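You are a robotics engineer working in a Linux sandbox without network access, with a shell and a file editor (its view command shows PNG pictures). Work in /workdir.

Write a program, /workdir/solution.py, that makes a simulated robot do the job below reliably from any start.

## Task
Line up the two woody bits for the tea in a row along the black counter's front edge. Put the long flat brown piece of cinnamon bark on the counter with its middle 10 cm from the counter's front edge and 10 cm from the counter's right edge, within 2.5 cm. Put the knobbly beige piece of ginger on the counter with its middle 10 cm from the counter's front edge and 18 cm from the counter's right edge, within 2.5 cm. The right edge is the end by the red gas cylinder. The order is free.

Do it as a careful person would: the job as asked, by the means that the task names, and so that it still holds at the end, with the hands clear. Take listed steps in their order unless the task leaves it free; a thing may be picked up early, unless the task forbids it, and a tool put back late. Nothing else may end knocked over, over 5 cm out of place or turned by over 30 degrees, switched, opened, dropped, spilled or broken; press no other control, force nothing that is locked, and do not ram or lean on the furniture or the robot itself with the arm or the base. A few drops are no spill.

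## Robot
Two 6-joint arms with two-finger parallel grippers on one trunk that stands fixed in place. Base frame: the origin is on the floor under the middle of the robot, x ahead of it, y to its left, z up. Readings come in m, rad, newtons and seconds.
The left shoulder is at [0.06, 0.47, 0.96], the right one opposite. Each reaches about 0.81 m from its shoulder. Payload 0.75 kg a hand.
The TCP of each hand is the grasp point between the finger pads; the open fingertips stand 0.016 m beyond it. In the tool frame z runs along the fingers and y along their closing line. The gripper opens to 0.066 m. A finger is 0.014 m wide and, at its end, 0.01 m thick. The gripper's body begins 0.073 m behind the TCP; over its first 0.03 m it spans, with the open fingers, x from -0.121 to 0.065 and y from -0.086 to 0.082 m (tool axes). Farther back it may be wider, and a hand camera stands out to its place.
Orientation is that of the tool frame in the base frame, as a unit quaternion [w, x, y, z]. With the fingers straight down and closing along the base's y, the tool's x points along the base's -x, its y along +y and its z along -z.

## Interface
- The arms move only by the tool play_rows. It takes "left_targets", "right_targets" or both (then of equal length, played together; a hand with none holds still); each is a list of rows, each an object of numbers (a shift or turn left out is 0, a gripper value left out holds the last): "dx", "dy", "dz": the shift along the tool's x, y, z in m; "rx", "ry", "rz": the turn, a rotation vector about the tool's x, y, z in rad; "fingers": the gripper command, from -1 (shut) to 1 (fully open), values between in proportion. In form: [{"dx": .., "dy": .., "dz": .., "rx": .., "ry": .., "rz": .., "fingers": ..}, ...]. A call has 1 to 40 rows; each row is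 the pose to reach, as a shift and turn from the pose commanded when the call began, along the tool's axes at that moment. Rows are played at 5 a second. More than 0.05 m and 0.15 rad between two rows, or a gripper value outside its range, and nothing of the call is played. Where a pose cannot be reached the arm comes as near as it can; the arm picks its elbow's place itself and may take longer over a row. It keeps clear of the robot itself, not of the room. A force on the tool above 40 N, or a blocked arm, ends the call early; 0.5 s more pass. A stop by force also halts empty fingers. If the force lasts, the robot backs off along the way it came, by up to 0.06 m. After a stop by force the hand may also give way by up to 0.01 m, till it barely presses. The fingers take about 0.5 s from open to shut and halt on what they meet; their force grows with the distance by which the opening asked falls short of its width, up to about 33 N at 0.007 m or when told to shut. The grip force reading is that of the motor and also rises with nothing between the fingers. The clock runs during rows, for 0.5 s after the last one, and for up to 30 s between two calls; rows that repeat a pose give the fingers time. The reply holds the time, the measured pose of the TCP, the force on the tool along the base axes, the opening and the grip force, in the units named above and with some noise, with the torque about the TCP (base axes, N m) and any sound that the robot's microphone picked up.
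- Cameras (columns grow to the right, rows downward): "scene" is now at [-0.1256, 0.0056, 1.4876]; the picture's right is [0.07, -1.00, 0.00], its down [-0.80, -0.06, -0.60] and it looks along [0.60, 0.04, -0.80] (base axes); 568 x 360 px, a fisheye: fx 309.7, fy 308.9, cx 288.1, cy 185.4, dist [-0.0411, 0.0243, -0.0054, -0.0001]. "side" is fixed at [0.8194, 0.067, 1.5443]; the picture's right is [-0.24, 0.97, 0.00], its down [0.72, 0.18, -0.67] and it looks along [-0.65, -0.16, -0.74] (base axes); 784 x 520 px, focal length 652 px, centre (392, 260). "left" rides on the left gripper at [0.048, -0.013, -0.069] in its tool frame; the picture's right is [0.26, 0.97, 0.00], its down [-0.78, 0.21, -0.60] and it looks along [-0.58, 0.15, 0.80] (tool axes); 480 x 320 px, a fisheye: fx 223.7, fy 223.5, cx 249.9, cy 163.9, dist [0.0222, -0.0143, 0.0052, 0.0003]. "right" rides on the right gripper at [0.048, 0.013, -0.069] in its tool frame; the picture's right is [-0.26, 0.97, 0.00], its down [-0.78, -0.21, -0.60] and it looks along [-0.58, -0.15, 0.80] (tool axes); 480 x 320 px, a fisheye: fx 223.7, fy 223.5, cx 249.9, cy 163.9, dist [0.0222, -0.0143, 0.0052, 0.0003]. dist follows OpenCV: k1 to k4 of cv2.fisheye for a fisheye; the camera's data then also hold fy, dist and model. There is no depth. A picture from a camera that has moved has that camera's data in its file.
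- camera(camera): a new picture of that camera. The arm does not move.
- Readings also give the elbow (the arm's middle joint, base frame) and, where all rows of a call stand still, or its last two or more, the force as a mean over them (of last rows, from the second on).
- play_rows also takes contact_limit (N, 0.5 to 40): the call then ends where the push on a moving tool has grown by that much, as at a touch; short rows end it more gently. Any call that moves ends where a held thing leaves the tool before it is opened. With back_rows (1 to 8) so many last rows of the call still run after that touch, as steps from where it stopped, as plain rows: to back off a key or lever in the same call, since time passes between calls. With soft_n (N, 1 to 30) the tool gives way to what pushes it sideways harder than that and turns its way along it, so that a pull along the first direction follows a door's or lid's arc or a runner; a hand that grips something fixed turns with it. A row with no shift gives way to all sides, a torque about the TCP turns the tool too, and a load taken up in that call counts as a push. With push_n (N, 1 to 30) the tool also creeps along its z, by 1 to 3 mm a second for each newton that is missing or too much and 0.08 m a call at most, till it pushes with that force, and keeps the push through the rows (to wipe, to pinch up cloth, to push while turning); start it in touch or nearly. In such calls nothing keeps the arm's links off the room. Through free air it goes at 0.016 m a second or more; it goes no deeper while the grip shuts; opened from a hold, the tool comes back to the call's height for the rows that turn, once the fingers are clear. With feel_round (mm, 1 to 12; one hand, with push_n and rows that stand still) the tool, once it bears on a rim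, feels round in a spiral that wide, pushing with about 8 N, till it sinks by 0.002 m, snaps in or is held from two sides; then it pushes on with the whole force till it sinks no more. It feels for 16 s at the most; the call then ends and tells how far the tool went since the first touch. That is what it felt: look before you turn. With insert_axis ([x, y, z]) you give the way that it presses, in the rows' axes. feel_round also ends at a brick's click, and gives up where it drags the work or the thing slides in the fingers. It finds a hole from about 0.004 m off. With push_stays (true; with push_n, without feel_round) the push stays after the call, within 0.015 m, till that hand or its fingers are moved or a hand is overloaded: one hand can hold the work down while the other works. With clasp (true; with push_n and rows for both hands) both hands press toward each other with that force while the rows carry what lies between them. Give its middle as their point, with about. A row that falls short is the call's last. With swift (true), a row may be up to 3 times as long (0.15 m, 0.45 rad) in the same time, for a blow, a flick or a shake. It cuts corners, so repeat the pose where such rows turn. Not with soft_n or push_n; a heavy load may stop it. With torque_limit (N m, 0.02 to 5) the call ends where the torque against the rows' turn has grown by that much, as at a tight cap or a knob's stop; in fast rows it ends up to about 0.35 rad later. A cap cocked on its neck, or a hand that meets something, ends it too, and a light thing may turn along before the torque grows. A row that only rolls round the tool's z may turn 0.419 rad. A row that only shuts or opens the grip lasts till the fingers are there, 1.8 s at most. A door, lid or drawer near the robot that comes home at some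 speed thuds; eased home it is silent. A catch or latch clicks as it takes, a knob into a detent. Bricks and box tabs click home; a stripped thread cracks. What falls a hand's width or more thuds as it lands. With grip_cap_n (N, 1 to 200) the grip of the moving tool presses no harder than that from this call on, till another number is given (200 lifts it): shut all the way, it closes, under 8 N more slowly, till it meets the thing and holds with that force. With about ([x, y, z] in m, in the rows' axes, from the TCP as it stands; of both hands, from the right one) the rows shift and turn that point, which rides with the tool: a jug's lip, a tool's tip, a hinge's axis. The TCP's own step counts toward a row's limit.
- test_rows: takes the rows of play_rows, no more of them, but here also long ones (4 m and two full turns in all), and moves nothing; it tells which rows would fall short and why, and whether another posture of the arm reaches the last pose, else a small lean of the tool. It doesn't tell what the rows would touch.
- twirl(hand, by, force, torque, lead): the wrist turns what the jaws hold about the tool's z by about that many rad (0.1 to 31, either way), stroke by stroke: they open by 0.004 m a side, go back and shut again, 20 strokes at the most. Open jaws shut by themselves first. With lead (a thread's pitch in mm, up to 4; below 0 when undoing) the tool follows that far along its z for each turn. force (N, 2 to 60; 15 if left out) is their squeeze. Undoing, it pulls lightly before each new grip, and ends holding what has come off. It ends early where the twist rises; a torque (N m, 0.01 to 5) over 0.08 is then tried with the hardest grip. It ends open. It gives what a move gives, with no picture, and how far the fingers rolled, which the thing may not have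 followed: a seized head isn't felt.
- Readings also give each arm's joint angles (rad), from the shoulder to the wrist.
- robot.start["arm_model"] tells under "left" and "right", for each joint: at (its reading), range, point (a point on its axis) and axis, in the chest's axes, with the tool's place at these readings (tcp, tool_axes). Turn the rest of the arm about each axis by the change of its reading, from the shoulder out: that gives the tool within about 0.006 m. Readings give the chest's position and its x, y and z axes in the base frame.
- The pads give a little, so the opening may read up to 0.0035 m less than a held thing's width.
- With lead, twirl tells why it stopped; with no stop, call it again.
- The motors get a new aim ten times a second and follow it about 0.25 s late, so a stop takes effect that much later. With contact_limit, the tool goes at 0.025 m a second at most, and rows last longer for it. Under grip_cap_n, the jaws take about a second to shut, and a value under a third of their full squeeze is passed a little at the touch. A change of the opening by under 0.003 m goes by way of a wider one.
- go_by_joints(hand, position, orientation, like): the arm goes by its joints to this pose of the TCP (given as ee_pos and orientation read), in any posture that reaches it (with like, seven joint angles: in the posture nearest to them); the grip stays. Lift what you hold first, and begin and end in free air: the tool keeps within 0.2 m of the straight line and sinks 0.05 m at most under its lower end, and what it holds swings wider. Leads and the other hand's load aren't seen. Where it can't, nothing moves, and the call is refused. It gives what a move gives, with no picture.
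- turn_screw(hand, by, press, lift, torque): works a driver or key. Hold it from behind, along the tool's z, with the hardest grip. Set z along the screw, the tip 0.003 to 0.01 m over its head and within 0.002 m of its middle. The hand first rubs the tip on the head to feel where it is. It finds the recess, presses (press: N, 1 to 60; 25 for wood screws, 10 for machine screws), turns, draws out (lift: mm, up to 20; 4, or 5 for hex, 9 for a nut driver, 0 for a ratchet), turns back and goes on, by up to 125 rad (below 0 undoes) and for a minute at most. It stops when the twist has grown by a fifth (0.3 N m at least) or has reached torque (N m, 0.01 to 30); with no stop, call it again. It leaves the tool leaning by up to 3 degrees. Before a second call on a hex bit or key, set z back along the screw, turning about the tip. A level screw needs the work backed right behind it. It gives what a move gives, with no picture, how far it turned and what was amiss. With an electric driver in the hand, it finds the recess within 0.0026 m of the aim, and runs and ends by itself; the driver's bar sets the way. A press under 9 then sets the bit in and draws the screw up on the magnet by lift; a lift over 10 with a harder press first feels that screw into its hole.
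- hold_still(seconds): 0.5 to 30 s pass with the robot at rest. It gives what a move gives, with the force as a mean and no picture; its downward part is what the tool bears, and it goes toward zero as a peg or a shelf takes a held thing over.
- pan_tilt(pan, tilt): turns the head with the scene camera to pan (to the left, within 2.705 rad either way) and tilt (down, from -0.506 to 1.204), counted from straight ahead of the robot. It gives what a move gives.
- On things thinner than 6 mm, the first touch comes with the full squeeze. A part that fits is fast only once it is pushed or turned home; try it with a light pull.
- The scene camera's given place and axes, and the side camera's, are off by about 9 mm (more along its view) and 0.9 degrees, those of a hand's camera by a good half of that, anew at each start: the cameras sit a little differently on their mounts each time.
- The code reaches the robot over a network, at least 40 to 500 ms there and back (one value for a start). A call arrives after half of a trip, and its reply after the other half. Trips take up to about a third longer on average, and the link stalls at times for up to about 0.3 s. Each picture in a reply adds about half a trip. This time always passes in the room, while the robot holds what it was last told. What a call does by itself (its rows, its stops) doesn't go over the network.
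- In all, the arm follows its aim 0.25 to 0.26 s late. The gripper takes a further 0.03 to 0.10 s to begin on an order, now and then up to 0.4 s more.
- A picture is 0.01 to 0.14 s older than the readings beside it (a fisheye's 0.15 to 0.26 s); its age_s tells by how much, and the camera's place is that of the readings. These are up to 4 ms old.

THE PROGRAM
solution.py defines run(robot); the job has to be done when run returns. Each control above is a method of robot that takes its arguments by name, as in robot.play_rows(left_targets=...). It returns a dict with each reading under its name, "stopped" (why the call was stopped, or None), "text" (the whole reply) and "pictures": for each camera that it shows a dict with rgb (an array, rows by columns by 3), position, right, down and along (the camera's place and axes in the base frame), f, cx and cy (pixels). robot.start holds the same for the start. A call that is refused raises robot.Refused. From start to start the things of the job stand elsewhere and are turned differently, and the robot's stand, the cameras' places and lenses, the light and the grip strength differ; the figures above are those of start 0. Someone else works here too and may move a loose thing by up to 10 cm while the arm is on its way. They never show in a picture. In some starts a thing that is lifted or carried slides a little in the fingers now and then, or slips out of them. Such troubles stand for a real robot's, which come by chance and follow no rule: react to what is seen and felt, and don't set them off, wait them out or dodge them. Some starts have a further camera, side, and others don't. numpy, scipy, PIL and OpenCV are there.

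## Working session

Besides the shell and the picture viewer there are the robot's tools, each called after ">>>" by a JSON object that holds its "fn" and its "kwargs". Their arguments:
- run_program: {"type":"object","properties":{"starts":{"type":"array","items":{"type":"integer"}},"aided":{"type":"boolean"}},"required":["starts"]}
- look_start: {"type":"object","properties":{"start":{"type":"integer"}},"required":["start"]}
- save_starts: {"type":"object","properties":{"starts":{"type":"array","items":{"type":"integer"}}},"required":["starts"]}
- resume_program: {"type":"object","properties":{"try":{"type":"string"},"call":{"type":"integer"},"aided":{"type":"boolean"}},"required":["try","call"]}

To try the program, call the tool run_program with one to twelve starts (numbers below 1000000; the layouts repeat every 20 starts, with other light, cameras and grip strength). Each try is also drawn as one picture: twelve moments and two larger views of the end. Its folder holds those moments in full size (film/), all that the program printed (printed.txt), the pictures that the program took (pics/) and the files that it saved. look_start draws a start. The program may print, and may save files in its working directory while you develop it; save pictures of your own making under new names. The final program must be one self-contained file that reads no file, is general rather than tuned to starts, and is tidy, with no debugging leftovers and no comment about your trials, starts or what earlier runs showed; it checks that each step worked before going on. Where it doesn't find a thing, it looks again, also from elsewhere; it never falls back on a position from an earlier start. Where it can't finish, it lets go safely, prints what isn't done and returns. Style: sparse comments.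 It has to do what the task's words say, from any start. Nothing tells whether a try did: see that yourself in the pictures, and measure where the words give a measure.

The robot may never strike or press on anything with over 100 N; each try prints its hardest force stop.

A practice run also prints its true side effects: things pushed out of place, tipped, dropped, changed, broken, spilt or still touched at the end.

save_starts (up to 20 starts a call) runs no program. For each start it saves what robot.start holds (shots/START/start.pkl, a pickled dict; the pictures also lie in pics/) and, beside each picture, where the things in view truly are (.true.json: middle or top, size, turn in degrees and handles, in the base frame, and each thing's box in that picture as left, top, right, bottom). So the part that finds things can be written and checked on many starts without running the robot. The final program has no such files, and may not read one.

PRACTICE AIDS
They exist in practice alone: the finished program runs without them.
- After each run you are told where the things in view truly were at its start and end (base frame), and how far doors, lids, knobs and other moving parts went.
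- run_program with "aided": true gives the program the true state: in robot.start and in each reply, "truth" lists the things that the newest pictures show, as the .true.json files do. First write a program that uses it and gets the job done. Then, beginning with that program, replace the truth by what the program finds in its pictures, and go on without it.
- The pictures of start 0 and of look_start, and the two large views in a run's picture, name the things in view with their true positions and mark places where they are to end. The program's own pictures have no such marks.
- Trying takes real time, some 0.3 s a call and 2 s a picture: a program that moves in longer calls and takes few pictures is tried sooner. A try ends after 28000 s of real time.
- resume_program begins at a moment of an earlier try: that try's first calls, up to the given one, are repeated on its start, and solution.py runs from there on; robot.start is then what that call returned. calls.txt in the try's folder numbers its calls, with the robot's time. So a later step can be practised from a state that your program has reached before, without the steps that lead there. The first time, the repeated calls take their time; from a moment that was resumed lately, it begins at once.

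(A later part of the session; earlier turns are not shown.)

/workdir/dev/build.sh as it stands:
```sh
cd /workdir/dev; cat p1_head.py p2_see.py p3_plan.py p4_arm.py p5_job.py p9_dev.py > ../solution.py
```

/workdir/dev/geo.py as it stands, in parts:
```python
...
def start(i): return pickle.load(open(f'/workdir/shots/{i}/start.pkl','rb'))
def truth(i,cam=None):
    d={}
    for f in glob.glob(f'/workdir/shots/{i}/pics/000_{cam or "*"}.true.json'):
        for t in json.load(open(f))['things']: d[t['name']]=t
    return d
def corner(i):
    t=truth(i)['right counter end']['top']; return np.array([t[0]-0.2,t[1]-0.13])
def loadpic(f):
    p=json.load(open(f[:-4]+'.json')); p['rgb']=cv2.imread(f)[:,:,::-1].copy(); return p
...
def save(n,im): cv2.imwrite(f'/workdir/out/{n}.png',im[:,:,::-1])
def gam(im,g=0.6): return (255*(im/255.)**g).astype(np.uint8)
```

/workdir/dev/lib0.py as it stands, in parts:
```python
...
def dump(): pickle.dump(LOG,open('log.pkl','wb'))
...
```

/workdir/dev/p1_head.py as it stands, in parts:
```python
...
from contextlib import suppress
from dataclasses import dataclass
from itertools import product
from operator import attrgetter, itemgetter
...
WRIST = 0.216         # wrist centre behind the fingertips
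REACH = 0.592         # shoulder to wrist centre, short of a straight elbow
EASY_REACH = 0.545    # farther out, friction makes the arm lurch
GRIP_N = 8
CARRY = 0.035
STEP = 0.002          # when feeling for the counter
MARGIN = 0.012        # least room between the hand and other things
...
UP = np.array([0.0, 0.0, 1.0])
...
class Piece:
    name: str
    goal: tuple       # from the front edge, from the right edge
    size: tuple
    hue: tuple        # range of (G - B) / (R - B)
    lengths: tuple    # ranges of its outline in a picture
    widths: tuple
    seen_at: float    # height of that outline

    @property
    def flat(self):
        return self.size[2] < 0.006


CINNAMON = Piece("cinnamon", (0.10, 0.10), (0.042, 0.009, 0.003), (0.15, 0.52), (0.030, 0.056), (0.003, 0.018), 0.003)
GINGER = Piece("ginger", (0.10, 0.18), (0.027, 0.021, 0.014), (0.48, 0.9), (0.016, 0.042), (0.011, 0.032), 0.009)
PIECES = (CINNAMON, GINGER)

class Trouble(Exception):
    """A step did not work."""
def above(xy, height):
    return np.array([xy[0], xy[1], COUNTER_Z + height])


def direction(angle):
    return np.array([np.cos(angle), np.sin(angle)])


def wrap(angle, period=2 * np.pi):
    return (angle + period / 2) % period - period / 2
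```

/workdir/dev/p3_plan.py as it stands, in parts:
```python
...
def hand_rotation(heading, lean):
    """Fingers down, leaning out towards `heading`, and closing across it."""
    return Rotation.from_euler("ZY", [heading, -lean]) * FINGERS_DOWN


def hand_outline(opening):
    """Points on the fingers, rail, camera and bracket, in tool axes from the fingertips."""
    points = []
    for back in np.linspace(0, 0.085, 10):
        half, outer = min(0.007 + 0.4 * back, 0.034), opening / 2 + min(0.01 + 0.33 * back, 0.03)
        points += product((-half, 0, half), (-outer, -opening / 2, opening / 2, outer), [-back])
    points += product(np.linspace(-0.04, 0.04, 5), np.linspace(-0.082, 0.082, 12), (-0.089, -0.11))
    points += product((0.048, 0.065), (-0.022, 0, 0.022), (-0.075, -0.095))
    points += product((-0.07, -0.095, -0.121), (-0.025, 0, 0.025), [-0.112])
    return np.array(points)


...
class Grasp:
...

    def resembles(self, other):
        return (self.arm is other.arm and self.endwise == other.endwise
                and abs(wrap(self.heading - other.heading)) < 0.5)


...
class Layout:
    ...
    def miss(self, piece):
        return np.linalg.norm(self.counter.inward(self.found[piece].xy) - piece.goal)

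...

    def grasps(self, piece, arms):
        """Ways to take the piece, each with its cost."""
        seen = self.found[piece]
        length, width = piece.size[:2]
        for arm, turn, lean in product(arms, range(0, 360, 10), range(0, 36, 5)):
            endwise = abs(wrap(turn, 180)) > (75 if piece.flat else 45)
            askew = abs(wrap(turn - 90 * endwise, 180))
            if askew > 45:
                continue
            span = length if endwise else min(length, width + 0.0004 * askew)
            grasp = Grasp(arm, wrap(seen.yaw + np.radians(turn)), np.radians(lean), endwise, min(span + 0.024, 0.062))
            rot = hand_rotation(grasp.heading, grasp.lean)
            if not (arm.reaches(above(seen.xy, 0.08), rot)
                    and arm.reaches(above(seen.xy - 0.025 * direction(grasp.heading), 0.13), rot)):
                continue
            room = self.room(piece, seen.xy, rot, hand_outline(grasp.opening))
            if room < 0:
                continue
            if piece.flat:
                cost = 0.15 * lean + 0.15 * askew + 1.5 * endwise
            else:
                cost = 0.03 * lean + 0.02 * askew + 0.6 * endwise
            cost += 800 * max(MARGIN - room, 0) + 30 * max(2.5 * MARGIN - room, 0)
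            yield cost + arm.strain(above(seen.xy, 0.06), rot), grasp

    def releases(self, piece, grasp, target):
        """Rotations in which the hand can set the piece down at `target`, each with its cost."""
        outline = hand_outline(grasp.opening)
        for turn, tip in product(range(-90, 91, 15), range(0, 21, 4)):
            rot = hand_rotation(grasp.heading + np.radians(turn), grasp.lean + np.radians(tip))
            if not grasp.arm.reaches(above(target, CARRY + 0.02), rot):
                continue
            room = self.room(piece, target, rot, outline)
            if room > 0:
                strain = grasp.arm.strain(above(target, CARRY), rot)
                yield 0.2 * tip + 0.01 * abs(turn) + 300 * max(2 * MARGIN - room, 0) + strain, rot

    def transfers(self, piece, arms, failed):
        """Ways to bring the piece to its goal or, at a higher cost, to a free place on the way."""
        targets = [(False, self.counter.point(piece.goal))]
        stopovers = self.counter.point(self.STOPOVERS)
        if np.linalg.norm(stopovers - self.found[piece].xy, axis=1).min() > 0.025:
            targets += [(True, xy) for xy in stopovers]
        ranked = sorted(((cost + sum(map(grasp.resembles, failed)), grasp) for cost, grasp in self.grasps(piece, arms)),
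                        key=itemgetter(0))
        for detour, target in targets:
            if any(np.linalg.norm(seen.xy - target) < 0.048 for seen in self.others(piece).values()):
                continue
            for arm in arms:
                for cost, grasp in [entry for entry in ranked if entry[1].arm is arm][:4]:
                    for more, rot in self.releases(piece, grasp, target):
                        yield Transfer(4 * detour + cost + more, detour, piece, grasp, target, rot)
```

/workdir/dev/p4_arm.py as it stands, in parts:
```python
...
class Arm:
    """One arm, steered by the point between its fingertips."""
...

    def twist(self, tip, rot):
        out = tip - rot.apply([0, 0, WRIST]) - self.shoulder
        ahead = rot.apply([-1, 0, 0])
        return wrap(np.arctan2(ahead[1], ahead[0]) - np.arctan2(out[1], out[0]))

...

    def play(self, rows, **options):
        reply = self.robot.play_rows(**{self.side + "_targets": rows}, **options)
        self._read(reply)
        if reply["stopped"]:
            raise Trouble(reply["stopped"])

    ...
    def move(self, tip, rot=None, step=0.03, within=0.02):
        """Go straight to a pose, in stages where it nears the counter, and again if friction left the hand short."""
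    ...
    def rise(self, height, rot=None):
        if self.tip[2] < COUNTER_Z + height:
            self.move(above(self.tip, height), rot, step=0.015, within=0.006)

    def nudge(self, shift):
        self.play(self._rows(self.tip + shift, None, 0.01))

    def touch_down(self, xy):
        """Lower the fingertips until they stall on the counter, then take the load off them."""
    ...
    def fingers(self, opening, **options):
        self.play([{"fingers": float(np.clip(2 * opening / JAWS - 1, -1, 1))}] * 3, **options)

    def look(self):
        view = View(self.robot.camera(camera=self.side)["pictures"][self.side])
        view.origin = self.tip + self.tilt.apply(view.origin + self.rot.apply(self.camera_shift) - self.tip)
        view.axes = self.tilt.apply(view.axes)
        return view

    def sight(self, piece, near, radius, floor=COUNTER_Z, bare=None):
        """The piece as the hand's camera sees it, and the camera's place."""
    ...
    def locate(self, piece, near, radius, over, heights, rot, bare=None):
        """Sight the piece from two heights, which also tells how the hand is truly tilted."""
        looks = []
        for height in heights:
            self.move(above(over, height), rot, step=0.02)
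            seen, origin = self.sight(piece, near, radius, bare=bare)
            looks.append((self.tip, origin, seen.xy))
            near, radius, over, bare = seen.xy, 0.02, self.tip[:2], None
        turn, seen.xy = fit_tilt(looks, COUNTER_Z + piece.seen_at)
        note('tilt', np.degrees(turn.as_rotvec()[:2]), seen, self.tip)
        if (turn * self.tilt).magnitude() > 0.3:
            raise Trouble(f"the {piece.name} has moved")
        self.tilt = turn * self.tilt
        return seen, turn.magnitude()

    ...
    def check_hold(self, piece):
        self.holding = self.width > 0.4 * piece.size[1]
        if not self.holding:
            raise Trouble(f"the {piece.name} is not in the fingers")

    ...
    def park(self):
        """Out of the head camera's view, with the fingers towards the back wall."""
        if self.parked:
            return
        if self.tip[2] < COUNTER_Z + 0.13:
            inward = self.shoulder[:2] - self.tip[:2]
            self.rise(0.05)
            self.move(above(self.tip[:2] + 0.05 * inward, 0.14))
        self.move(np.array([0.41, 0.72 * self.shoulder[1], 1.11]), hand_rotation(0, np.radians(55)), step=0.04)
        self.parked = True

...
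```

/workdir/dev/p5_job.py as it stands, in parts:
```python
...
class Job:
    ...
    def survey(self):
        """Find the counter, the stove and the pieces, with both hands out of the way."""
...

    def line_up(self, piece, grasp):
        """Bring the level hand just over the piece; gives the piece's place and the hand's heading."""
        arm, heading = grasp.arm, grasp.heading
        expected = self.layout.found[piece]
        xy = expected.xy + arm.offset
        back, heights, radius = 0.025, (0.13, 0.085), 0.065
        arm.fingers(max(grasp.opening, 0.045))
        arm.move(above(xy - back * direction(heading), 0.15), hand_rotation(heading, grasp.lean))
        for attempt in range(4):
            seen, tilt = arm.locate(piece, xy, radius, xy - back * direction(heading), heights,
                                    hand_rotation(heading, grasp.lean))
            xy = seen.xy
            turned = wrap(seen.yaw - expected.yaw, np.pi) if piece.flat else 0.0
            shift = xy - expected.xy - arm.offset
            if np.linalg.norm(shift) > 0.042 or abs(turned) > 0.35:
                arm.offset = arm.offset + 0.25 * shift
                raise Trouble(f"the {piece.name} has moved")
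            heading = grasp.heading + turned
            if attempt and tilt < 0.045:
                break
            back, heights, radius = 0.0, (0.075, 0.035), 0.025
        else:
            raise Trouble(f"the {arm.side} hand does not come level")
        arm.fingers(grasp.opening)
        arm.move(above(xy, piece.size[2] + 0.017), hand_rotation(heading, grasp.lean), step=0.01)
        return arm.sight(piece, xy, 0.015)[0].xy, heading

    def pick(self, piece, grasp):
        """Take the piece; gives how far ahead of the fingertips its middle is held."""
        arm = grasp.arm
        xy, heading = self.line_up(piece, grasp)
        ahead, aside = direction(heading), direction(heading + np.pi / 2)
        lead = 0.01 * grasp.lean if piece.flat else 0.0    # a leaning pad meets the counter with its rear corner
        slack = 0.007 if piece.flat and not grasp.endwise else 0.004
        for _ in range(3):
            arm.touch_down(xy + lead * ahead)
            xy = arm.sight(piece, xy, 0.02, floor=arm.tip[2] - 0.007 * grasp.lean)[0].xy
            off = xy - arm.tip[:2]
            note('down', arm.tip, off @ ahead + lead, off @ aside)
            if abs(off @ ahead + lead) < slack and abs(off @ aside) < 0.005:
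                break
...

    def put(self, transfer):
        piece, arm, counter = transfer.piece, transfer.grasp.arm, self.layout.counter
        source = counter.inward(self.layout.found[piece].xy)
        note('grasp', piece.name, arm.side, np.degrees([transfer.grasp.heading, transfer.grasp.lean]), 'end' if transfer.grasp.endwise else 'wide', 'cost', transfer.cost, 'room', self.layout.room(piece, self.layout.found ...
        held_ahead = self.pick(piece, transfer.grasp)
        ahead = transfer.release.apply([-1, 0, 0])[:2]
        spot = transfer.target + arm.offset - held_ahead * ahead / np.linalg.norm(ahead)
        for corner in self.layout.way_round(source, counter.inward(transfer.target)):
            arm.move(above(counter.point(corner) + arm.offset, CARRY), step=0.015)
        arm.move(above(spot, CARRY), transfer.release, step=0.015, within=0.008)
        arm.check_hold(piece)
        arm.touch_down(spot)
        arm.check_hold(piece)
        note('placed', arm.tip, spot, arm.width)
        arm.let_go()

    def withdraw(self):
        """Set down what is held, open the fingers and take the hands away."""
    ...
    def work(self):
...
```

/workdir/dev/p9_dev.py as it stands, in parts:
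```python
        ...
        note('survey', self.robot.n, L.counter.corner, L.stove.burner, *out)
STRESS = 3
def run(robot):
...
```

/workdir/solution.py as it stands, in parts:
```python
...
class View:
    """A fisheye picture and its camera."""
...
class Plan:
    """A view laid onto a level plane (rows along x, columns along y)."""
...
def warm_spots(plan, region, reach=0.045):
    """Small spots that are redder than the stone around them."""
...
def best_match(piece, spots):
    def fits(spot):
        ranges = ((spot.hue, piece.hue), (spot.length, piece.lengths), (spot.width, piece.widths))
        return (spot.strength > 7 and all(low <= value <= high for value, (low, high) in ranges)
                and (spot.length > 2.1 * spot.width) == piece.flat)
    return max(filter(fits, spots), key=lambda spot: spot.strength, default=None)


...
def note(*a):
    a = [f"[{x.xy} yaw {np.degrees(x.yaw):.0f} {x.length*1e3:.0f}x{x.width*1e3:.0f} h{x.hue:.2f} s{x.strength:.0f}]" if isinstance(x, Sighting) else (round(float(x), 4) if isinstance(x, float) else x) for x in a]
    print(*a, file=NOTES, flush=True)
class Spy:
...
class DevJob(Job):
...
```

```bash
cd /workdir/dev; python - <<'E'
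def sub(f, a, b, n=1):
    s=open(f).read(); assert s.count(a)>=1, (f,a); open(f,'w').write(s.replace(a,b))
sub('p1_head.py','(0.011, 0.032), 0.009)','(0.011, 0.032), 0.007)')
s=open('p5_job.py').read()
a=s.index("    def line_up("); b=s.index("    def put(")
s=s[:a]+'''    def line_up(self, piece, grasp):
        """Bring the level hand just over the piece; gives the piece's place and the hand's heading."""
        arm, heading = grasp.arm, grasp.heading
        expected = self.layout.found[piece]
        xy = expected.xy + arm.offset
        back, heights, radius = grasp.stand_off, (0.13, 0.085), 0.065
        arm.fingers(max(grasp.opening, 0.045))
        arm.move(above(xy - back * direction(heading), 0.15), hand_rotation(heading, grasp.lean))
        for attempt in range(4):
            seen, turn = arm.locate(piece, xy, radius, xy - back * direction(heading), heights,
                                    hand_rotation(heading, grasp.lean))
            xy = seen.xy
            turned = wrap(seen.yaw - expected.yaw, np.pi) if piece.flat else 0.0
            shift = xy - expected.xy - arm.offset
            if np.linalg.norm(shift) > 0.042 or abs(turned) > 0.35:
                arm.offset = arm.offset + 0.25 * shift
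                raise Trouble(f"the {piece.name} has moved")
            heading = grasp.heading + turned
            if attempt and abs(turn @ direction(heading)) < 0.045 and np.linalg.norm(turn) < 0.09:
                break
            back, heights, radius = 0.08 * grasp.lean ** 2, (0.075, 0.035), 0.025
        else:
            raise Trouble(f"the {arm.side} hand does not come level")
        arm.fingers(grasp.opening)
        arm.move(above(xy, piece.size[2] + 0.017), hand_rotation(heading, grasp.lean), step=0.01)
        return arm.sight(piece, xy, 0.015)[0].xy, heading

    def pick(self, piece, grasp):
        """Take the piece; gives how far ahead of the fingertips its middle is held."""
        arm = grasp.arm
        xy, heading = self.line_up(piece, grasp)
        ahead, aside = direction(heading), direction(heading + np.pi / 2)
        lead = LEAD[0] * grasp.lean    # a leaning pad meets the counter with its rear corner
        slack = 0.007 if piece.flat and not grasp.endwise else 0.004
        for _ in range(3):
            arm.touch_down(xy + lead * ahead)
            with suppress(Trouble):
                xy = arm.sight(piece, xy, 0.02, floor=arm.tip[2] - 0.007 * grasp.lean)[0].xy
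            off = xy - arm.tip[:2]
            note('down', arm.tip, off @ ahead + lead, off @ aside)
            if abs(off @ ahead + lead) < slack and abs(off @ aside) < 0.005:
                break
            arm.rise(piece.size[2] + 0.017)
        else:
            raise Trouble(f"the fingers do not come down round the {piece.name}")
        arm.offset = xy - self.layout.found[piece].xy
        arm.grip(piece)
        note('shut', arm.tip, arm.width, arm.offset)
        arm.nudge(0.008 * UP)
        arm.rise(CARRY)
        arm.check_hold(piece)
        return off @ ahead

'''+s[b:]
open('p5_job.py','w').write(s)
sub('p4_arm.py','return seen, turn.magnitude()','return seen, turn.as_rotvec()[:2]')
sub('p3_plan.py','''    def resembles(self, other):
        return (self.arm is other.arm and self.endwise == other.endwise
''','''    @property
    def stand_off(self):
        """How far back the raised hand must stay for its camera to take in the piece."""
        return 0.025 + 0.24 * self.lean ** 2

    def resembles(self, other):
        return (self.arm is other.arm and self.endwise == other.endwise and abs(self.lean - other.lean) < 0.15
''')
sub('p3_plan.py','seen.xy - 0.025 * direction','seen.xy - grasp.stand_off * direction')
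sub('p3_plan.py','cost + sum(map','cost + 1.5 * sum(map')
sub('p1_head.py','GRIP_N = 8\n','GRIP_N = 8\nLEAD = [0.01]\n')
E
cat > x1.py <<'E'

MODE = ['cap8']
def grip(self, piece):
    m = MODE[0]
    if m.startswith('cap'):
        self.fingers(0, grip_cap_n=float(m[3:]))
        for _ in range(4):
            if self.width < piece.size[0] + 0.002 and (self.width < 0.010 or not piece.flat): break
            self.play([{'dz': -0.001, 'fingers': -1}] * 3)
    else:
        self.fingers(0.014, grip_cap_n=8); self.fingers(float(m[3:]) / 1000)
    self.holding = True
Arm.grip = grip
def run(robot):
    job = DevJob(Spy(robot)); job.robot.job = job
    job.work()
    T = job.robot.truth
    def state(p):
        t = [v for k, v in T.items() if k.startswith(p.name)][0]; return np.array(t['centre']), t['yaw'], t['tilt']
    trials = [(CINNAMON, 20, m, 0.01) for m in ('cap8', 'cap3', 'cap1.5', 'pos7')] + [(GINGER, 28, 'cap8', l) for l in (0.004, 0.012, 0.02)]
    for rep in range(2):
        for piece, lean, mode, lead in trials:
            L = job.layout
            if piece not in L.found or L.miss(piece) > 0.04:
                MODE[0] = 'cap8'; LEAD[0] = 0.01; job.work(); L = job.layout
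            gs = [(c, g) for c, g in L.grasps(piece, job.arms[:1]) if not g.endwise and abs(g.lean - np.radians(lean)) < 0.04]
            if not gs: note('NOGRASP'); continue
            g = min(gs, key=itemgetter(0))[1]
            MODE[0] = mode; LEAD[0] = lead
            a = state(piece); res = 'ok'
            try:
                job.pick(piece, g)
                g.arm.look()
                if state(piece)[0][2] < 0.865: res = 'notheld'
            except Trouble as t: res = str(t)[-28:]
            b = state(piece)
            d = (b[0] - a[0])[:2] @ direction(g.heading)
            note('TRIAL', piece.name[0], mode, lead, f'askew {wrap(np.degrees(g.heading) - a[1], 180):.0f}', res, f'w {g.arm.width*1e3:.1f} fwd {d*1e3:.0f} tilt {a[2]}>{b[2]}')
            job.withdraw(); job.survey()
E
bash build.sh; cat x1.py >> ../solution.py; python -c "import sys; sys.path.insert(0,'/workdir'); import os; os.chdir('/tmp'); import solution"
```

```text
(no output)
```

>>> {"fn": "run_program", "kwargs": {"starts": [20,10,11], "aided": true}}

```text
start 20: the program ran to its end; ended at 1110 s after 956 calls; force stops 0; side effects: none; picture: runs/013_start20/film.png
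truly, at the start (base frame, m): cinnamon bark piece middle [0.353, 0.04, 0.852], turned -70.0 degrees; right counter end top [0.4, -0.07, 0.85], turned -90.0 degrees; ginger piece middle [0.397, -0.171, 0.857], turned 3.0 degrees; right burner knob middle [0.387, 0.247, 0.906], turned to 0.0 degrees (shut 0.0, open 165.0); right pan support middle [0.565, 0.229, 0.953], turned -92.0 degrees; gas stove middle [0.559, 0.356, 0.906], turned -92.0 degrees; left burner knob middle [0.395, 0.516, 0.906], turned to 0.0 degrees (shut 0.0, open 165.0); gas hose middle [0.679, -0.239, 0.743]
truly, at the end (base frame, m): cinnamon bark piece middle [0.296, -0.102, 0.852], turned -113.0 degrees; right counter end top [0.4, -0.07, 0.85], turned -90.0 degrees; ginger piece middle [0.297, -0.027, 0.855], turned 141.0 degrees; right burner knob middle [0.387, 0.247, 0.906], turned to 0.0 degrees (shut 0.0, open 165.0); gas stove middle [0.559, 0.356, 0.906], turned -92.0 degrees; left burner knob middle [0.395, 0.516, 0.906], turned to 0.0 degrees (shut 0.0, open 165.0); right pan support middle [0.565, 0.229, 0.953], turned -92.0 degrees; left pan support middle [0.573, 0.499, 0.953], turned -92.0 degrees; marble pestle middle [0.385, 0.69, 0.865], turned -134.0 degrees
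truly, parts that move: right burner knob turns from 0 (shut) to 165 (open) degrees: 0 at the start, 0 to 0 on the way, 0 at the end; left burner knob turns from 0 (shut) to 165 (open) degrees: 0 at the start, 0 to 0 on the way, 0 at the end; right pantry cupboard door turns from 0 (shut) to 108 (open) degrees: 0 at the start, 0 to 0 on the way, 0 at the end; gas regulator switch turns from 0 (shut) to 90 (open) degrees: 90 at the start, 90 to 90 on the way, 90 at the end

start 10: the program ran to its end; ended at 1775 s after 1381 calls; force stops 1, the hardest at 40 N; side effects: none; picture: runs/013_start10/film.png
truly, at the start (base frame, m): cinnamon bark piece middle [0.376, 0.103, 0.852], turned -70.0 degrees; right counter end top [0.45, -0.02, 0.85], turned -90.0 degrees; ginger piece middle [0.442, -0.132, 0.857], turned -88.0 degrees; right burner knob middle [0.437, 0.297, 0.906], turned to 0.0 degrees (shut 0.0, open 165.0); right pan support middle [0.615, 0.279, 0.953], turned -92.0 degrees
truly, at the end (base frame, m): cinnamon bark piece middle [0.345, -0.063, 0.852], turned -179.0 degrees; right counter end top [0.45, -0.02, 0.85], turned -90.0 degrees; ginger piece middle [0.335, 0.018, 0.856], turned 124.0 degrees; right burner knob middle [0.437, 0.297, 0.906], turned to 0.0 degrees (shut 0.0, open 165.0); right pan support middle [0.615, 0.279, 0.953], turned -92.0 degrees; gas stove middle [0.609, 0.406, 0.906], turned -92.0 degrees; left burner knob middle [0.445, 0.566, 0.906], turned to 0.0 degrees (shut 0.0, open 165.0); left pan support middle [0.623, 0.549, 0.953], turned -92.0 degrees
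truly, parts that move: right burner knob turns from 0 (shut) to 165 (open) degrees: 0 at the start, 0 to 0 on the way, 0 at the end; left burner knob turns from 0 (shut) to 165 (open) degrees: 0 at the start, 0 to 0 on the way, 0 at the end; right pantry cupboard door turns from 0 (shut) to 108 (open) degrees: 0 at the start, 0 to 0 on the way, 0 at the end; gas regulator switch turns from 0 (shut) to 90 (open) degrees: 90 at the start, 90 to 90 on the way, 90 at the end
stopped in row 3 (left hand): the held thing left the tool; the commanded pose is now the measured one; looking again

start 11: the program ran to its end; ended at 874 s after 746 calls; force stops 0; side effects: none; picture: runs/013_start11/film.png
truly, at the start (base frame, m): cinnamon bark piece middle [0.294, 0.211, 0.852], turned -70.0 degrees; right counter end top [0.4, -0.02, 0.85], turned -90.0 degrees; ginger piece middle [0.349, -0.084, 0.857], turned -173.0 degrees; right burner knob middle [0.387, 0.297, 0.906], turned to 0.0 degrees (shut 0.0, open 165.0); right pan support middle [0.565, 0.279, 0.953], turned -92.0 degrees; gas stove middle [0.559, 0.406, 0.906], turned -92.0 degrees; left burner knob middle [0.395, 0.566, 0.906], turned to 0.0 degrees (shut 0.0, open 165.0); left pan support middle [0.573, 0.549, 0.953], turned -92.0 degrees; gas hose middle [0.679, -0.189, 0.743]
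truly, at the end (base frame, m): cinnamon bark piece middle [0.455, 0.097, 0.852], turned -113.0 degrees; right counter end top [0.4, -0.02, 0.85], turned -90.0 degrees; ginger piece middle [0.303, 0.032, 0.857], turned -179.0 degrees; right burner knob middle [0.387, 0.297, 0.906], turned to 0.0 degrees (shut 0.0, open 165.0); right pan support middle [0.565, 0.279, 0.953], turned -92.0 degrees; gas stove middle [0.559, 0.406, 0.906], turned -92.0 degrees; left burner knob middle [0.395, 0.566, 0.906], turned to 0.0 degrees (shut 0.0, open 165.0); left pan support middle [0.573, 0.549, 0.953], turned -92.0 degrees
truly, parts that move: right burner knob turns from 0 (shut) to 165 (open) degrees: 0 at the start, 0 to 0 on the way, 0 at the end; left burner knob turns from 0 (shut) to 165 (open) degrees: 0 at the start, 0 to 0 on the way, 0 at the end; right pantry cupboard door turns from 0 (shut) to 108 (open) degrees: 0 at the start, 0 to 0 on the way, 0 at the end; gas regulator switch turns from 0 (shut) to 90 (open) degrees: 90 at the start, 90 to 90 on the way, 90 at the end
the cinnamon is not in the fingers; looking again
the cinnamon has moved; looking again
the right hand does not see the cinnamon; looking again
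the right hand does not see the cinnamon; looking again
stopped in row 4 (right hand): the held thing left the tool; the commanded pose is now the measured one; looking again
```

```bash
cd /workdir/runs; for d in 013_*; do echo $d; grep "TRIAL\|NOGRASP" $d/notes.txt | cut -c7- | sort -s -k1,3; done
```

```text
013_start10
c cap1.5 0.01 askew -0 pose is now the measured one w 0.0 fwd 24 tilt 0>0
c cap1.5 0.01 askew 0 ok w 6.5 fwd 0 tilt 180>179
c cap3 0.01 askew -1 pose is now the measured one w 0.0 fwd 7 tilt 0>3
c cap3 0.01 askew -1 nnamon is not in the fingers w 0.0 fwd 2 tilt 0>180
c cap8 0.01 askew -2 ok w 6.1 fwd 2 tilt 0>2
c cap8 0.01 askew -40 nnamon is not in the fingers w 2.8 fwd 1 tilt 0>92
c pos7 0.01 askew -0 notheld w 8.5 fwd -1 tilt 0>0
c pos7 0.01 askew 1 notheld w 8.2 fwd 0 tilt 180>180
g cap8 0.004 askew -54 ok w 25.6 fwd -0 tilt 0>2
g cap8 0.004 askew -4 ok w 16.9 fwd -5 tilt 149>146
g cap8 0.012 askew -45 ok w 23.9 fwd -2 tilt 0>2
g cap8 0.012 askew 4 ok w 16.8 fwd -1 tilt 149>147
g cap8 0.02 askew -34 pose is now the measured one w 6.8 fwd -14 tilt 0>138
g cap8 0.02 askew -3 ok w 16.7 fwd -1 tilt 149>145
013_start11
P
P
P
P
P
c cap1.5 0.01 askew -1 pose is now the measured one w 0.1 fwd 99 tilt 0>0
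c cap3 0.01 askew -1 ok w 6.2 fwd 4 tilt 0>3
c cap8 0.01 askew -0 ok w 5.9 fwd -3 tilt 0>3
g cap8 0.004 askew 4 ok w 19.6 fwd 1 tilt 0>3
g cap8 0.004 askew 7 ok w 19.6 fwd -1 tilt 0>1
g cap8 0.012 askew 4 ok w 19.2 fwd -2 tilt 0>2
g cap8 0.012 askew 2 ok w 19.2 fwd -2 tilt 0>3
g cap8 0.02 askew 9 pose is now the measured one w 50.8 fwd 0 tilt 0>0
g cap8 0.02 askew 3 the ginger has moved w 51.3 fwd 0 tilt 0>0
013_start20
P
P
c cap1.5 0.01 askew -2 ok w 7.3 fwd -4 tilt 180>179
c cap1.5 0.01 askew -0 ok w 7.9 fwd -6 tilt 180>179
c cap3 0.01 askew -20 ok w 6.1 fwd -5 tilt 180>179
c cap3 0.01 askew -1 ok w 7.5 fwd -2 tilt 180>179
c cap8 0.01 askew -19 nnamon is not in the fingers w 2.7 fwd 0 tilt 0>88
c cap8 0.01 askew -1 ok w 6.8 fwd -2 tilt 180>167
c pos7 0.01 askew 0 ok w 7.7 fwd -6 tilt 180>180
c pos7 0.01 askew -1 ok w 7.9 fwd -3 tilt 180>179
g cap8 0.004 askew 6 ok w 19.5 fwd -1 tilt 0>3
g cap8 0.012 askew 5 ok w 11.7 fwd -4 tilt 0>3
g cap8 0.02 askew -0 ginger is not in the fingers w 0.0 fwd -3 tilt 0>0
g cap8 0.02 askew 31 ok w 17.1 fwd 3 tilt 138>140
```

```bash
cd /workdir/runs; grep -h -B3 "passed its limit" 013_start10/trace.txt | cut -c1-200; grep -B8 "TRIAL g cap8 0.02" 013_start11/notes.txt | cut -c1-140 | grep -v ^survey; cd ../dev; cat > a11.py <<'E'
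import sys,os,glob,re,ast; sys.path.insert(0,'/workdir'); os.chdir('/tmp')
from solution import *
sys.path.insert(0,'/workdir/dev'); from geo import loadpic
import pickle
out=[]
for d in sorted(glob.glob('/workdir/runs/01[123]_*')):
    pics=sorted((int(f.split('_')[0]),f) for f in os.listdir(d+'/pics') if f.endswith('.png') and not f.startswith('000'))
    cams=[l for l in open(d+'/trace.txt') if l.split()[1]=='camera']
    last=None
    for l,(n,f) in zip(cams,pics):
        tr={t[0]:t for t in ast.literal_eval(l[l.index('['):])}
        if 'ging' not in tr: continue
        _,c,yaw,tilt=tr['ging']
        if tilt>8 or c[2]>0.858: continue
        key=(tuple(c),f.split('_')[1])
        p=loadpic(d+'/pics/'+f); v=View(p); c=np.array(c)
        h=v.origin[2]-0.857
        if 'scene' in f:
            if last==key: continue
            last=key
        elif np.linalg.norm(v.origin[:2]-c[:2])>0.12 or h>0.25 or sum(o[0]==(d,key) for o in out)>5: continue
        pl=Plan(v,c[:2]-0.08,c[:2]+0.08,0.857,0.0015 if 'scene' in f else 0.0007)
        s=best_match(GINGER,[s for s in warm_spots(pl,pl.seen) if np.linalg.norm(s.xy-c[:2])<0.04])
        if s is None: continue
        r=s.xy-v.origin[:2]
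        out.append(((d,key),'scene' in f,h,np.arctan2(r[1],r[0]),np.linalg.norm(r)/h,s.yaw,s.length,s.width,np.radians(yaw),d+'/pics/'+f,s.xy))
pickle.dump(out,open('/tmp/g.pkl','wb'))
E
python a11.py; python - <<'E'
import pickle,numpy as np
o=pickle.load(open('/tmp/g.pkl','rb'))
A=np.array([x[1:9] for x in o],float)
wrap=lambda a:(a+np.pi/2)%np.pi-np.pi/2
for name,m in (('scene',A[:,0]==1),('hand hi',(A[:,0]==0)&(A[:,1]>0.145)),('hand lo',(A[:,0]==0)&(A[:,1]<=0.145))):
  B=A[m]
  for c in (0,0.006,0.009,0.012,0.015):
    z=(B[:,5]**2-B[:,6]**2)*np.exp(2j*B[:,4])-(c*B[:,3])**2*np.exp(2j*B[:,2])
    e=np.degrees(wrap(np.angle(z)/2-B[:,7]))
    print(name,len(B),c,np.round(np.percentile(e,[2,10,50,90,98])))
E
```

```text
218 right 2 {'dx': 0.0006, 'dz': 0.0019} {} -> [0.3514, -0.0611, 0.8641] [0.3, -0.4, 17.2] 0.034 1.4 None
219 right 2 {'dx': -0.0025, 'dz': -0.0073} {} -> [0.3513, -0.0612, 0.8641] [-3.2, -4.7, 4.2] 0.0338 0.3 None
220 camera {'camera': 'right'} [('cinn', [0.349, -0.053, 0.852], -143.0, 0), ('ging', [0.341, 0.027, 0.857], -114.0, 0)]
221 right 3 {'fingers': -1.0} {'grip_cap_n': 3.0} -> [0.3498, -0.0602, 0.867] [1.5, 4.5, 4.1] 0.0 0.8 stopped in row 3 (right hand): the force on the tool passed its limit at 40 N (the readings are fr
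tilt [-1.9668  3.8623] [[0.288  0.0432] yaw 165 23x17 h0.69 s36] [0.2586 0.0448 0.8844]
touch 19.4/5 17.3/5 15.2/5 12.8/5 9.3/4 8.0/4 8.1/7 8.0/9 8.0/11 8.1/4 [0.4034 0.8098]
down [0.3061 0.0418 0.8581] -0.0004 -0.0008
shut [0.3062 0.0417 0.858 ] 0.0193 [-0.0183  0.0043]
TRIAL g cap8 0.012 askew 4 ok w 19.2 fwd -2 tilt 0>2
touch 25.7/3 24.4/4 24.2/4 22.8/4 22.3/5 20.7/5 19.0/5 15.8/4 14.0/5 11.5/4 10.0/4 8.3/6 7.9/6 7.9/10 7.9/10 8.1/12 8.1/14 8.1/5 [0.9994 1.8
  STOP 572 stopped in row 3 (right hand): the arm was blocked (upper arm on something outside); the c [-0.9, 4.5, -0.9]
TRIAL g cap8 0.02 askew 9 pose is now the measured one w 50.8 fwd 0 tilt 0>0
--
down [0.3082 0.0448 0.8582] -0.0014 -0.0014
shut [0.3082 0.0443 0.8578] 0.0193 [-0.0185  0.0032]
TRIAL g cap8 0.012 askew 2 ok w 19.2 fwd -2 tilt 0>3
touch 28.5/5 23.9/4 23.7/4 22.0/5 20.4/5 18.6/6 16.7/5 13.6/5 11.8/5 9.3/5 7.8/5 7.8/6 7.9/8 7.9/11 7.8/4 [1.0945 0.9067]
tilt [ 0.501  -1.7704] [[0.2804 0.0494] yaw 140 19x14 h0.64 s66] [0.207  0.0345 0.9353]
tilt [-1.1662  5.1105] [[0.2866 0.0454] yaw 168 23x17 h0.68 s36] [0.2584 0.0463 0.8829]
tilt [-0.8007 11.3346] [[0.2774 0.0441] yaw 161 20x17 h0.68 s42] [0.267  0.0402 0.898 ]
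TRIAL g cap8 0.02 askew 3 the ginger has moved w 51.3 fwd 0 tilt 0>0
scene 56 0 [-42. -19.  -8.  10.  18.]
scene 56 0.006 [-37. -19.  -7.   8.  14.]
scene 56 0.009 [-30. -20.  -7.   7.  11.]
scene 56 0.012 [-25. -15.  -5.   5.  14.]
scene 56 0.015 [-33. -19.  -1.   7.  12.]
hand hi 69 0 [-17. -11.  -3.   3.   4.]
hand hi 69 0.006 [-16. -11.  -3.   3.   4.]
hand hi 69 0.009 [-13. -10.  -3.   3.   5.]
hand hi 69 0.012 [-14. -10.  -2.   3.   7.]
hand hi 69 0.015 [-16. -10.  -1.   6.  10.]
hand lo 193 0 [-47. -27.  -4.   6.  11.]
hand lo 193 0.006 [-45. -26.  -3.   6.  10.]
hand lo 193 0.009 [-41. -28.  -2.   4.  10.]
hand lo 193 0.012 [-54. -29.  -1.   5.  17.]
hand lo 193 0.015 [-76. -26.   1.  17.  46.]
```

```bash
cd /workdir/runs; sed -n '569,575p' 013_start11/trace.txt | cut -c1-330; grep -n "blocked" 013_start11/calls.txt | cut -c1-300; sed -n '1,3p' 013_start11/calls.txt | cut -c1-200; ls 013_start11/film | head -3; grep -c . 013_start11/calls.txt; grep -h "blocked" */trace.txt | wc -l
```

```text
569 hold_still {'seconds': 0.5} [('cinn', [0.455, 0.097, 0.852], -113.0, 0), ('ging', [0.302, 0.032, 0.857], -180.0, 0)]
570 camera {'camera': 'scene'} [('cinn', [0.455, 0.097, 0.852], -113.0, 0), ('ging', [0.302, 0.032, 0.857], -180.0, 0)]
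571 right 3 {'fingers': 0.5455} {} -> [0.3881, -0.3442, 1.1205] [6.1, 9.3, 1.8] 0.0508 0.0 None
572 right 16 {'dx': 0.1757, 'dy': 0.3702, 'dz': -0.1359, 'rx': -0.0843, 'ry': 0.4302, 'rz': -0.138} {} -> [0.3821, -0.336, 1.1142] [-0.9, 4.5, -0.9] 0.0508 0.2 stopped in row 3 (right hand): the arm was blocked (upper arm on something outside); the commanded pose is now the measured one
573 right 3 {'fingers': 0.7818} {} -> [0.3823, -0.3361, 1.1145] [0.6, 0.5, -4.8] 0.0589 0.1 None
574 right 3 {'fingers': 1.0} {} -> [0.3823, -0.3361, 1.1147] [0.1, 1.1, -2.1] 0.0657 0.0 None
575 right 2 {'dx': -0.0056, 'dy': -0.002, 'dz': 0.0115, 'rx': 0.0031, 'ry': -0.0264, 'rz': -0.0322} {} -> [0.3935, -0.3408, 1.1186] [-6.9, -1.8, -0.6] 0.0657 0.1 None
1 2.7 s play_rows
2 4.3 s play_rows
3 4.5 s camera
00_0s.png
01_43s.png
02_98s.png
746
1
```

```bash
cd /workdir/dev; python - <<'E'
from geo import *
seen={}
for i in range(60):
    for k,t in truth(i).items():
        if 'piece' in k or 'burner' in k or 'pan sup' in k: continue
        c=corner(i) if 'right counter end' in truth(i) else np.zeros(2)
        seen.setdefault(k,(i,c,{a:b for a,b in t.items() if a not in('name','box')}))
for k,v in seen.items(): print(k,v)
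print([i for i in range(60) if 'side' in start(i)['pictures']])
ims=[]
for i in (11,31,51,0):
    P=start(i)['pictures']
    if 'side' in P: ims.append(gam(P['side']['rgb'],0.7))
save('side',np.hstack(ims[:2]))
E
```

```text
right counter end (0, array([ 0.2, -0.2]), {'top': [0.4, -0.07, 0.85], 'size': [0.22, 0.32], 'yaw': -90.0})
gas hose (0, array([ 0.2, -0.2]), {'centre': [0.679, -0.238, 0.743], 'corners': [[0.655, 0.053, 0.905], [0.655, 0.053, 0.905], [0.585, -0.42, 0.56], [0.712, -0.388, 0.566]], 'top_z': 0.906})
gas stove (0, array([ 0.2, -0.2]), {'centre': [0.559, 0.356, 0.906], 'size': [0.598, 0.33, 0.112], 'yaw': -92.0, 'tilt': 0, 'foot_top_z': [0.85, 0.962]})
[0, 1, 2, 3, 4, 5, 6, 7, 8, 9, 10, 11, 12, 13, 14, 15, 16, 17, 18, 19, 20, 21, 22, 23, 24, 25, 26, 27, 28, 29, 30, 31, 32, 33, 34, 35, 36, 37, 38, 39, 40, 41, 42, 43, 44, 45, 46, 47, 48, 49, 50, 51, 52, 53, 54, 55, 56, 57, 58, 59]
```

View /workdir/out/side.png

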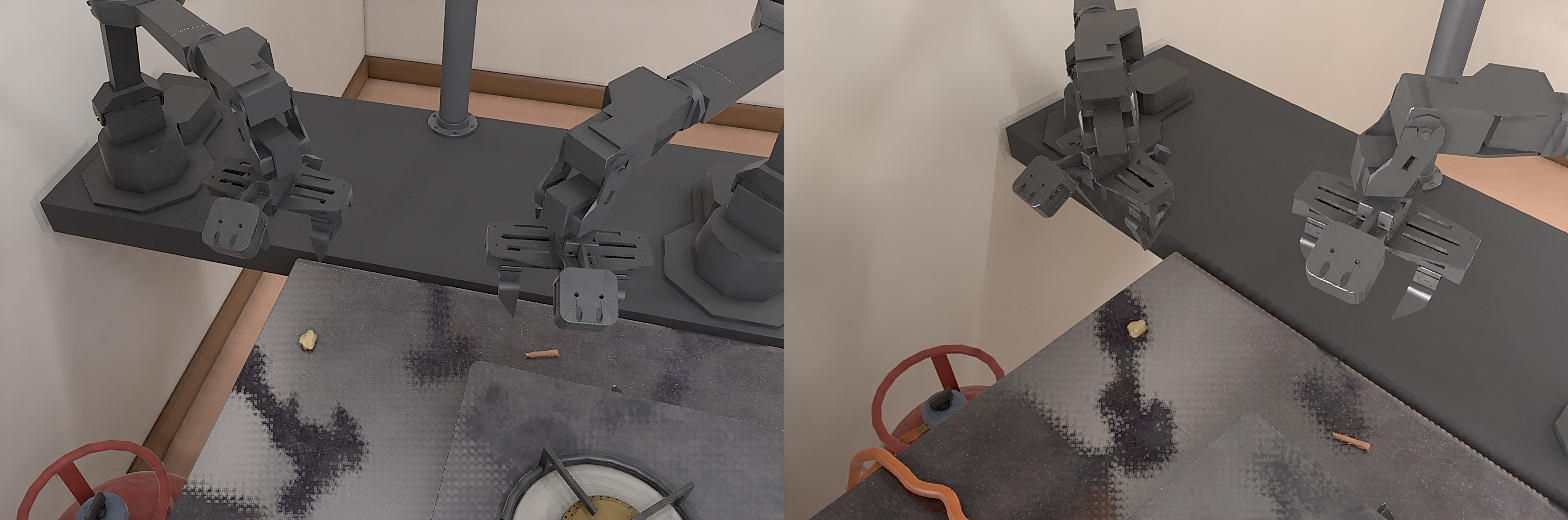

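```bash
cd /workdir/dev; python - <<'E'
def sub(f, a, b, n=1):
    s=open(f).read(); assert s.count(a)>=1, (f,a); open(f,'w').write(s.replace(a,b))
sub('p1_head.py','LEAD = [0.01]\n','')
sub('p1_head.py','import dataclass','import dataclass, replace')
sub('p1_head.py','''GRIP_N = 8
''','''NEAREST = 0.28        # level distance to the wrist centre; nearer, the elbow swings back to the wall
GRIP_N = 8
''')
sub('p5_job.py','LEAD[0] * grasp.lean','(0.01 if piece.flat else 0.007) * grasp.lean')
s=open('p4_arm.py').read()
a=s.index("    def twist("); b=s.index("    def play(")
s=s[:a]+'''    def _posture(self, tip, rot):
        """The wrist centre as seen from the shoulder, and the hand's twist against the arm."""
        out = tip - rot.apply([0, 0, WRIST]) - self.shoulder
        ahead = rot.apply([-1, 0, 0])
        return out, abs(wrap(np.arctan2(ahead[1], ahead[0]) - np.arctan2(out[1], out[0])))

    def strain(self, tip, rot):
        out, twist = self._posture(tip, rot)
        return 70 * max(np.linalg.norm(out) - EASY_REACH, 0) + 0.3 * twist

    def reaches(self, tip, rot):
        out, twist = self._posture(tip, rot)
        return np.linalg.norm(out) < REACH and np.linalg.norm(out[:2]) > NEAREST and twist < 2.0

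'''+s[b:]
s=s.replace("np.array([0.41, 0.72 * self.shoulder[1], 1.11])","np.array([0.49, 0.72 * self.shoulder[1], 1.09])")
open('p4_arm.py','w').write(s)
s=open('p3_plan.py').read()
a=s.index("    def grasps("); b=s.index("    def releases(")
s=s[:a]+'''    def clearance(self, piece, grasp):
        """The hand's room when it takes the piece this way; below zero if it cannot."""
        xy, rot = self.found[piece].xy, grasp.rot
        raised = above(xy - grasp.stand_off * direction(grasp.heading), 0.13)
        if grasp.arm.reaches(above(xy, 0.08), rot) and grasp.arm.reaches(raised, rot):
            return self.room(piece, xy, rot, hand_outline(grasp.opening))
        return -1.0

    def grasps(self, piece, arms):
        """Ways to take the piece, each with its cost."""
        seen = self.found[piece]
        length, width = piece.size[:2]
        for arm, turn, lean in product(arms, range(0, 360, 10), range(0, 36, 5)):
            endwise = abs(wrap(turn, 180)) > (75 if piece.flat else 45)
            askew = abs(wrap(turn - 90 * endwise, 180))
            span = length if endwise else min(length, width + 0.0004 * askew)
            grasp = Grasp(arm, wrap(seen.yaw + np.radians(turn)), np.radians(lean), endwise, min(span + 0.024, 0.062))
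            room = self.clearance(piece, grasp) if askew < 45 else -1.0
            if room < 0:
                continue
            if not piece.flat:
                cost = 0.03 * lean + 0.2 * max(lean - 20, 0) + 0.03 * askew + 1.5 * endwise
            elif endwise:
                cost = 1.5 + 0.08 * lean + 0.2 * max(lean - 25, 0) + 0.15 * askew
            else:    # a leaning pinch across the bark tends to roll it over
                cost = 0.15 * lean + 8 * (lean > 10) + 0.15 * askew
            cost += 800 * max(MARGIN - room, 0) + 30 * max(2.5 * MARGIN - room, 0)
            yield cost + arm.strain(above(seen.xy, 0.06), grasp.rot), grasp

'''+s[b:]
s=s.replace('''    @property
    def stand_off''','''    @property
    def rot(self):
        return hand_rotation(self.heading, self.lean)

    @property
    def stand_off''')
s=s.replace("def hand_outline","@lru_cache\ndef hand_outline")
open('p3_plan.py','w').write(s)
sub('p1_head.py','from itertools','from functools import lru_cache\nfrom itertools')
s=open('p5_job.py').read()
a=s.index("    def line_up("); b=s.index("        lead = ")
s=s[:a]+'''    def square_up(self, piece, planned, seen):
        """The planned grasp, turned to the piece as the hand's camera sees it."""
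        arm, expected = planned.arm, self.layout.found[piece]
        shift = seen.xy - expected.xy - arm.offset
        turned = wrap(seen.yaw - expected.yaw, np.pi)
        if np.linalg.norm(shift) > 0.042 or (piece.flat and abs(turned) > 0.35):
            arm.offset = arm.offset + 0.25 * shift
            raise Trouble(f"the {piece.name} has moved")
        grasp = replace(planned, heading=planned.heading + np.clip(turned, -0.6, 0.6))
        return grasp if piece.flat or self.layout.clearance(piece, grasp) > MARGIN else planned

    def line_up(self, piece, planned):
        """Bring the level hand just over the piece; gives the piece's place and the grasp."""
        arm = planned.arm
        xy = self.layout.found[piece].xy + arm.offset
        over = xy - planned.stand_off * direction(planned.heading)
        arm.fingers(max(planned.opening, 0.045))
        arm.move(above(over, 0.15), planned.rot)
        seen = arm.locate(piece, xy, 0.065, over, (0.13, 0.085), planned.rot)[0]
        grasp = self.square_up(piece, planned, seen)
        for _ in range(3):
            over = seen.xy - 0.08 * grasp.lean ** 2 * direction(grasp.heading)
            seen, tilt = arm.locate(piece, seen.xy, 0.025, over, (0.075, 0.035), grasp.rot)
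            if piece.flat:
                grasp = self.square_up(piece, planned, seen)
            if abs(tilt @ direction(grasp.heading)) < 0.045 and np.linalg.norm(tilt) < 0.09:
                break
        else:
            raise Trouble(f"the {arm.side} hand does not come level")
        arm.fingers(grasp.opening)
        arm.move(above(seen.xy, piece.size[2] + 0.017), grasp.rot, step=0.01)
        return arm.sight(piece, seen.xy, 0.015)[0].xy, grasp

    def pick(self, piece, planned):
        """Take the piece; gives how far ahead of the fingertips its middle is held."""
        arm = planned.arm
        xy, grasp = self.line_up(piece, planned)
        ahead, aside = direction(grasp.heading), direction(grasp.heading + np.pi / 2)
'''+s[b:]
open('p5_job.py','w').write(s)
sub('p9_dev.py','STRESS = 3','STRESS = 0')
E
bash build.sh; python -c "import sys; sys.path.insert(0,'/workdir'); import os; os.chdir('/tmp'); import solution"
```

```text
(no output)
```

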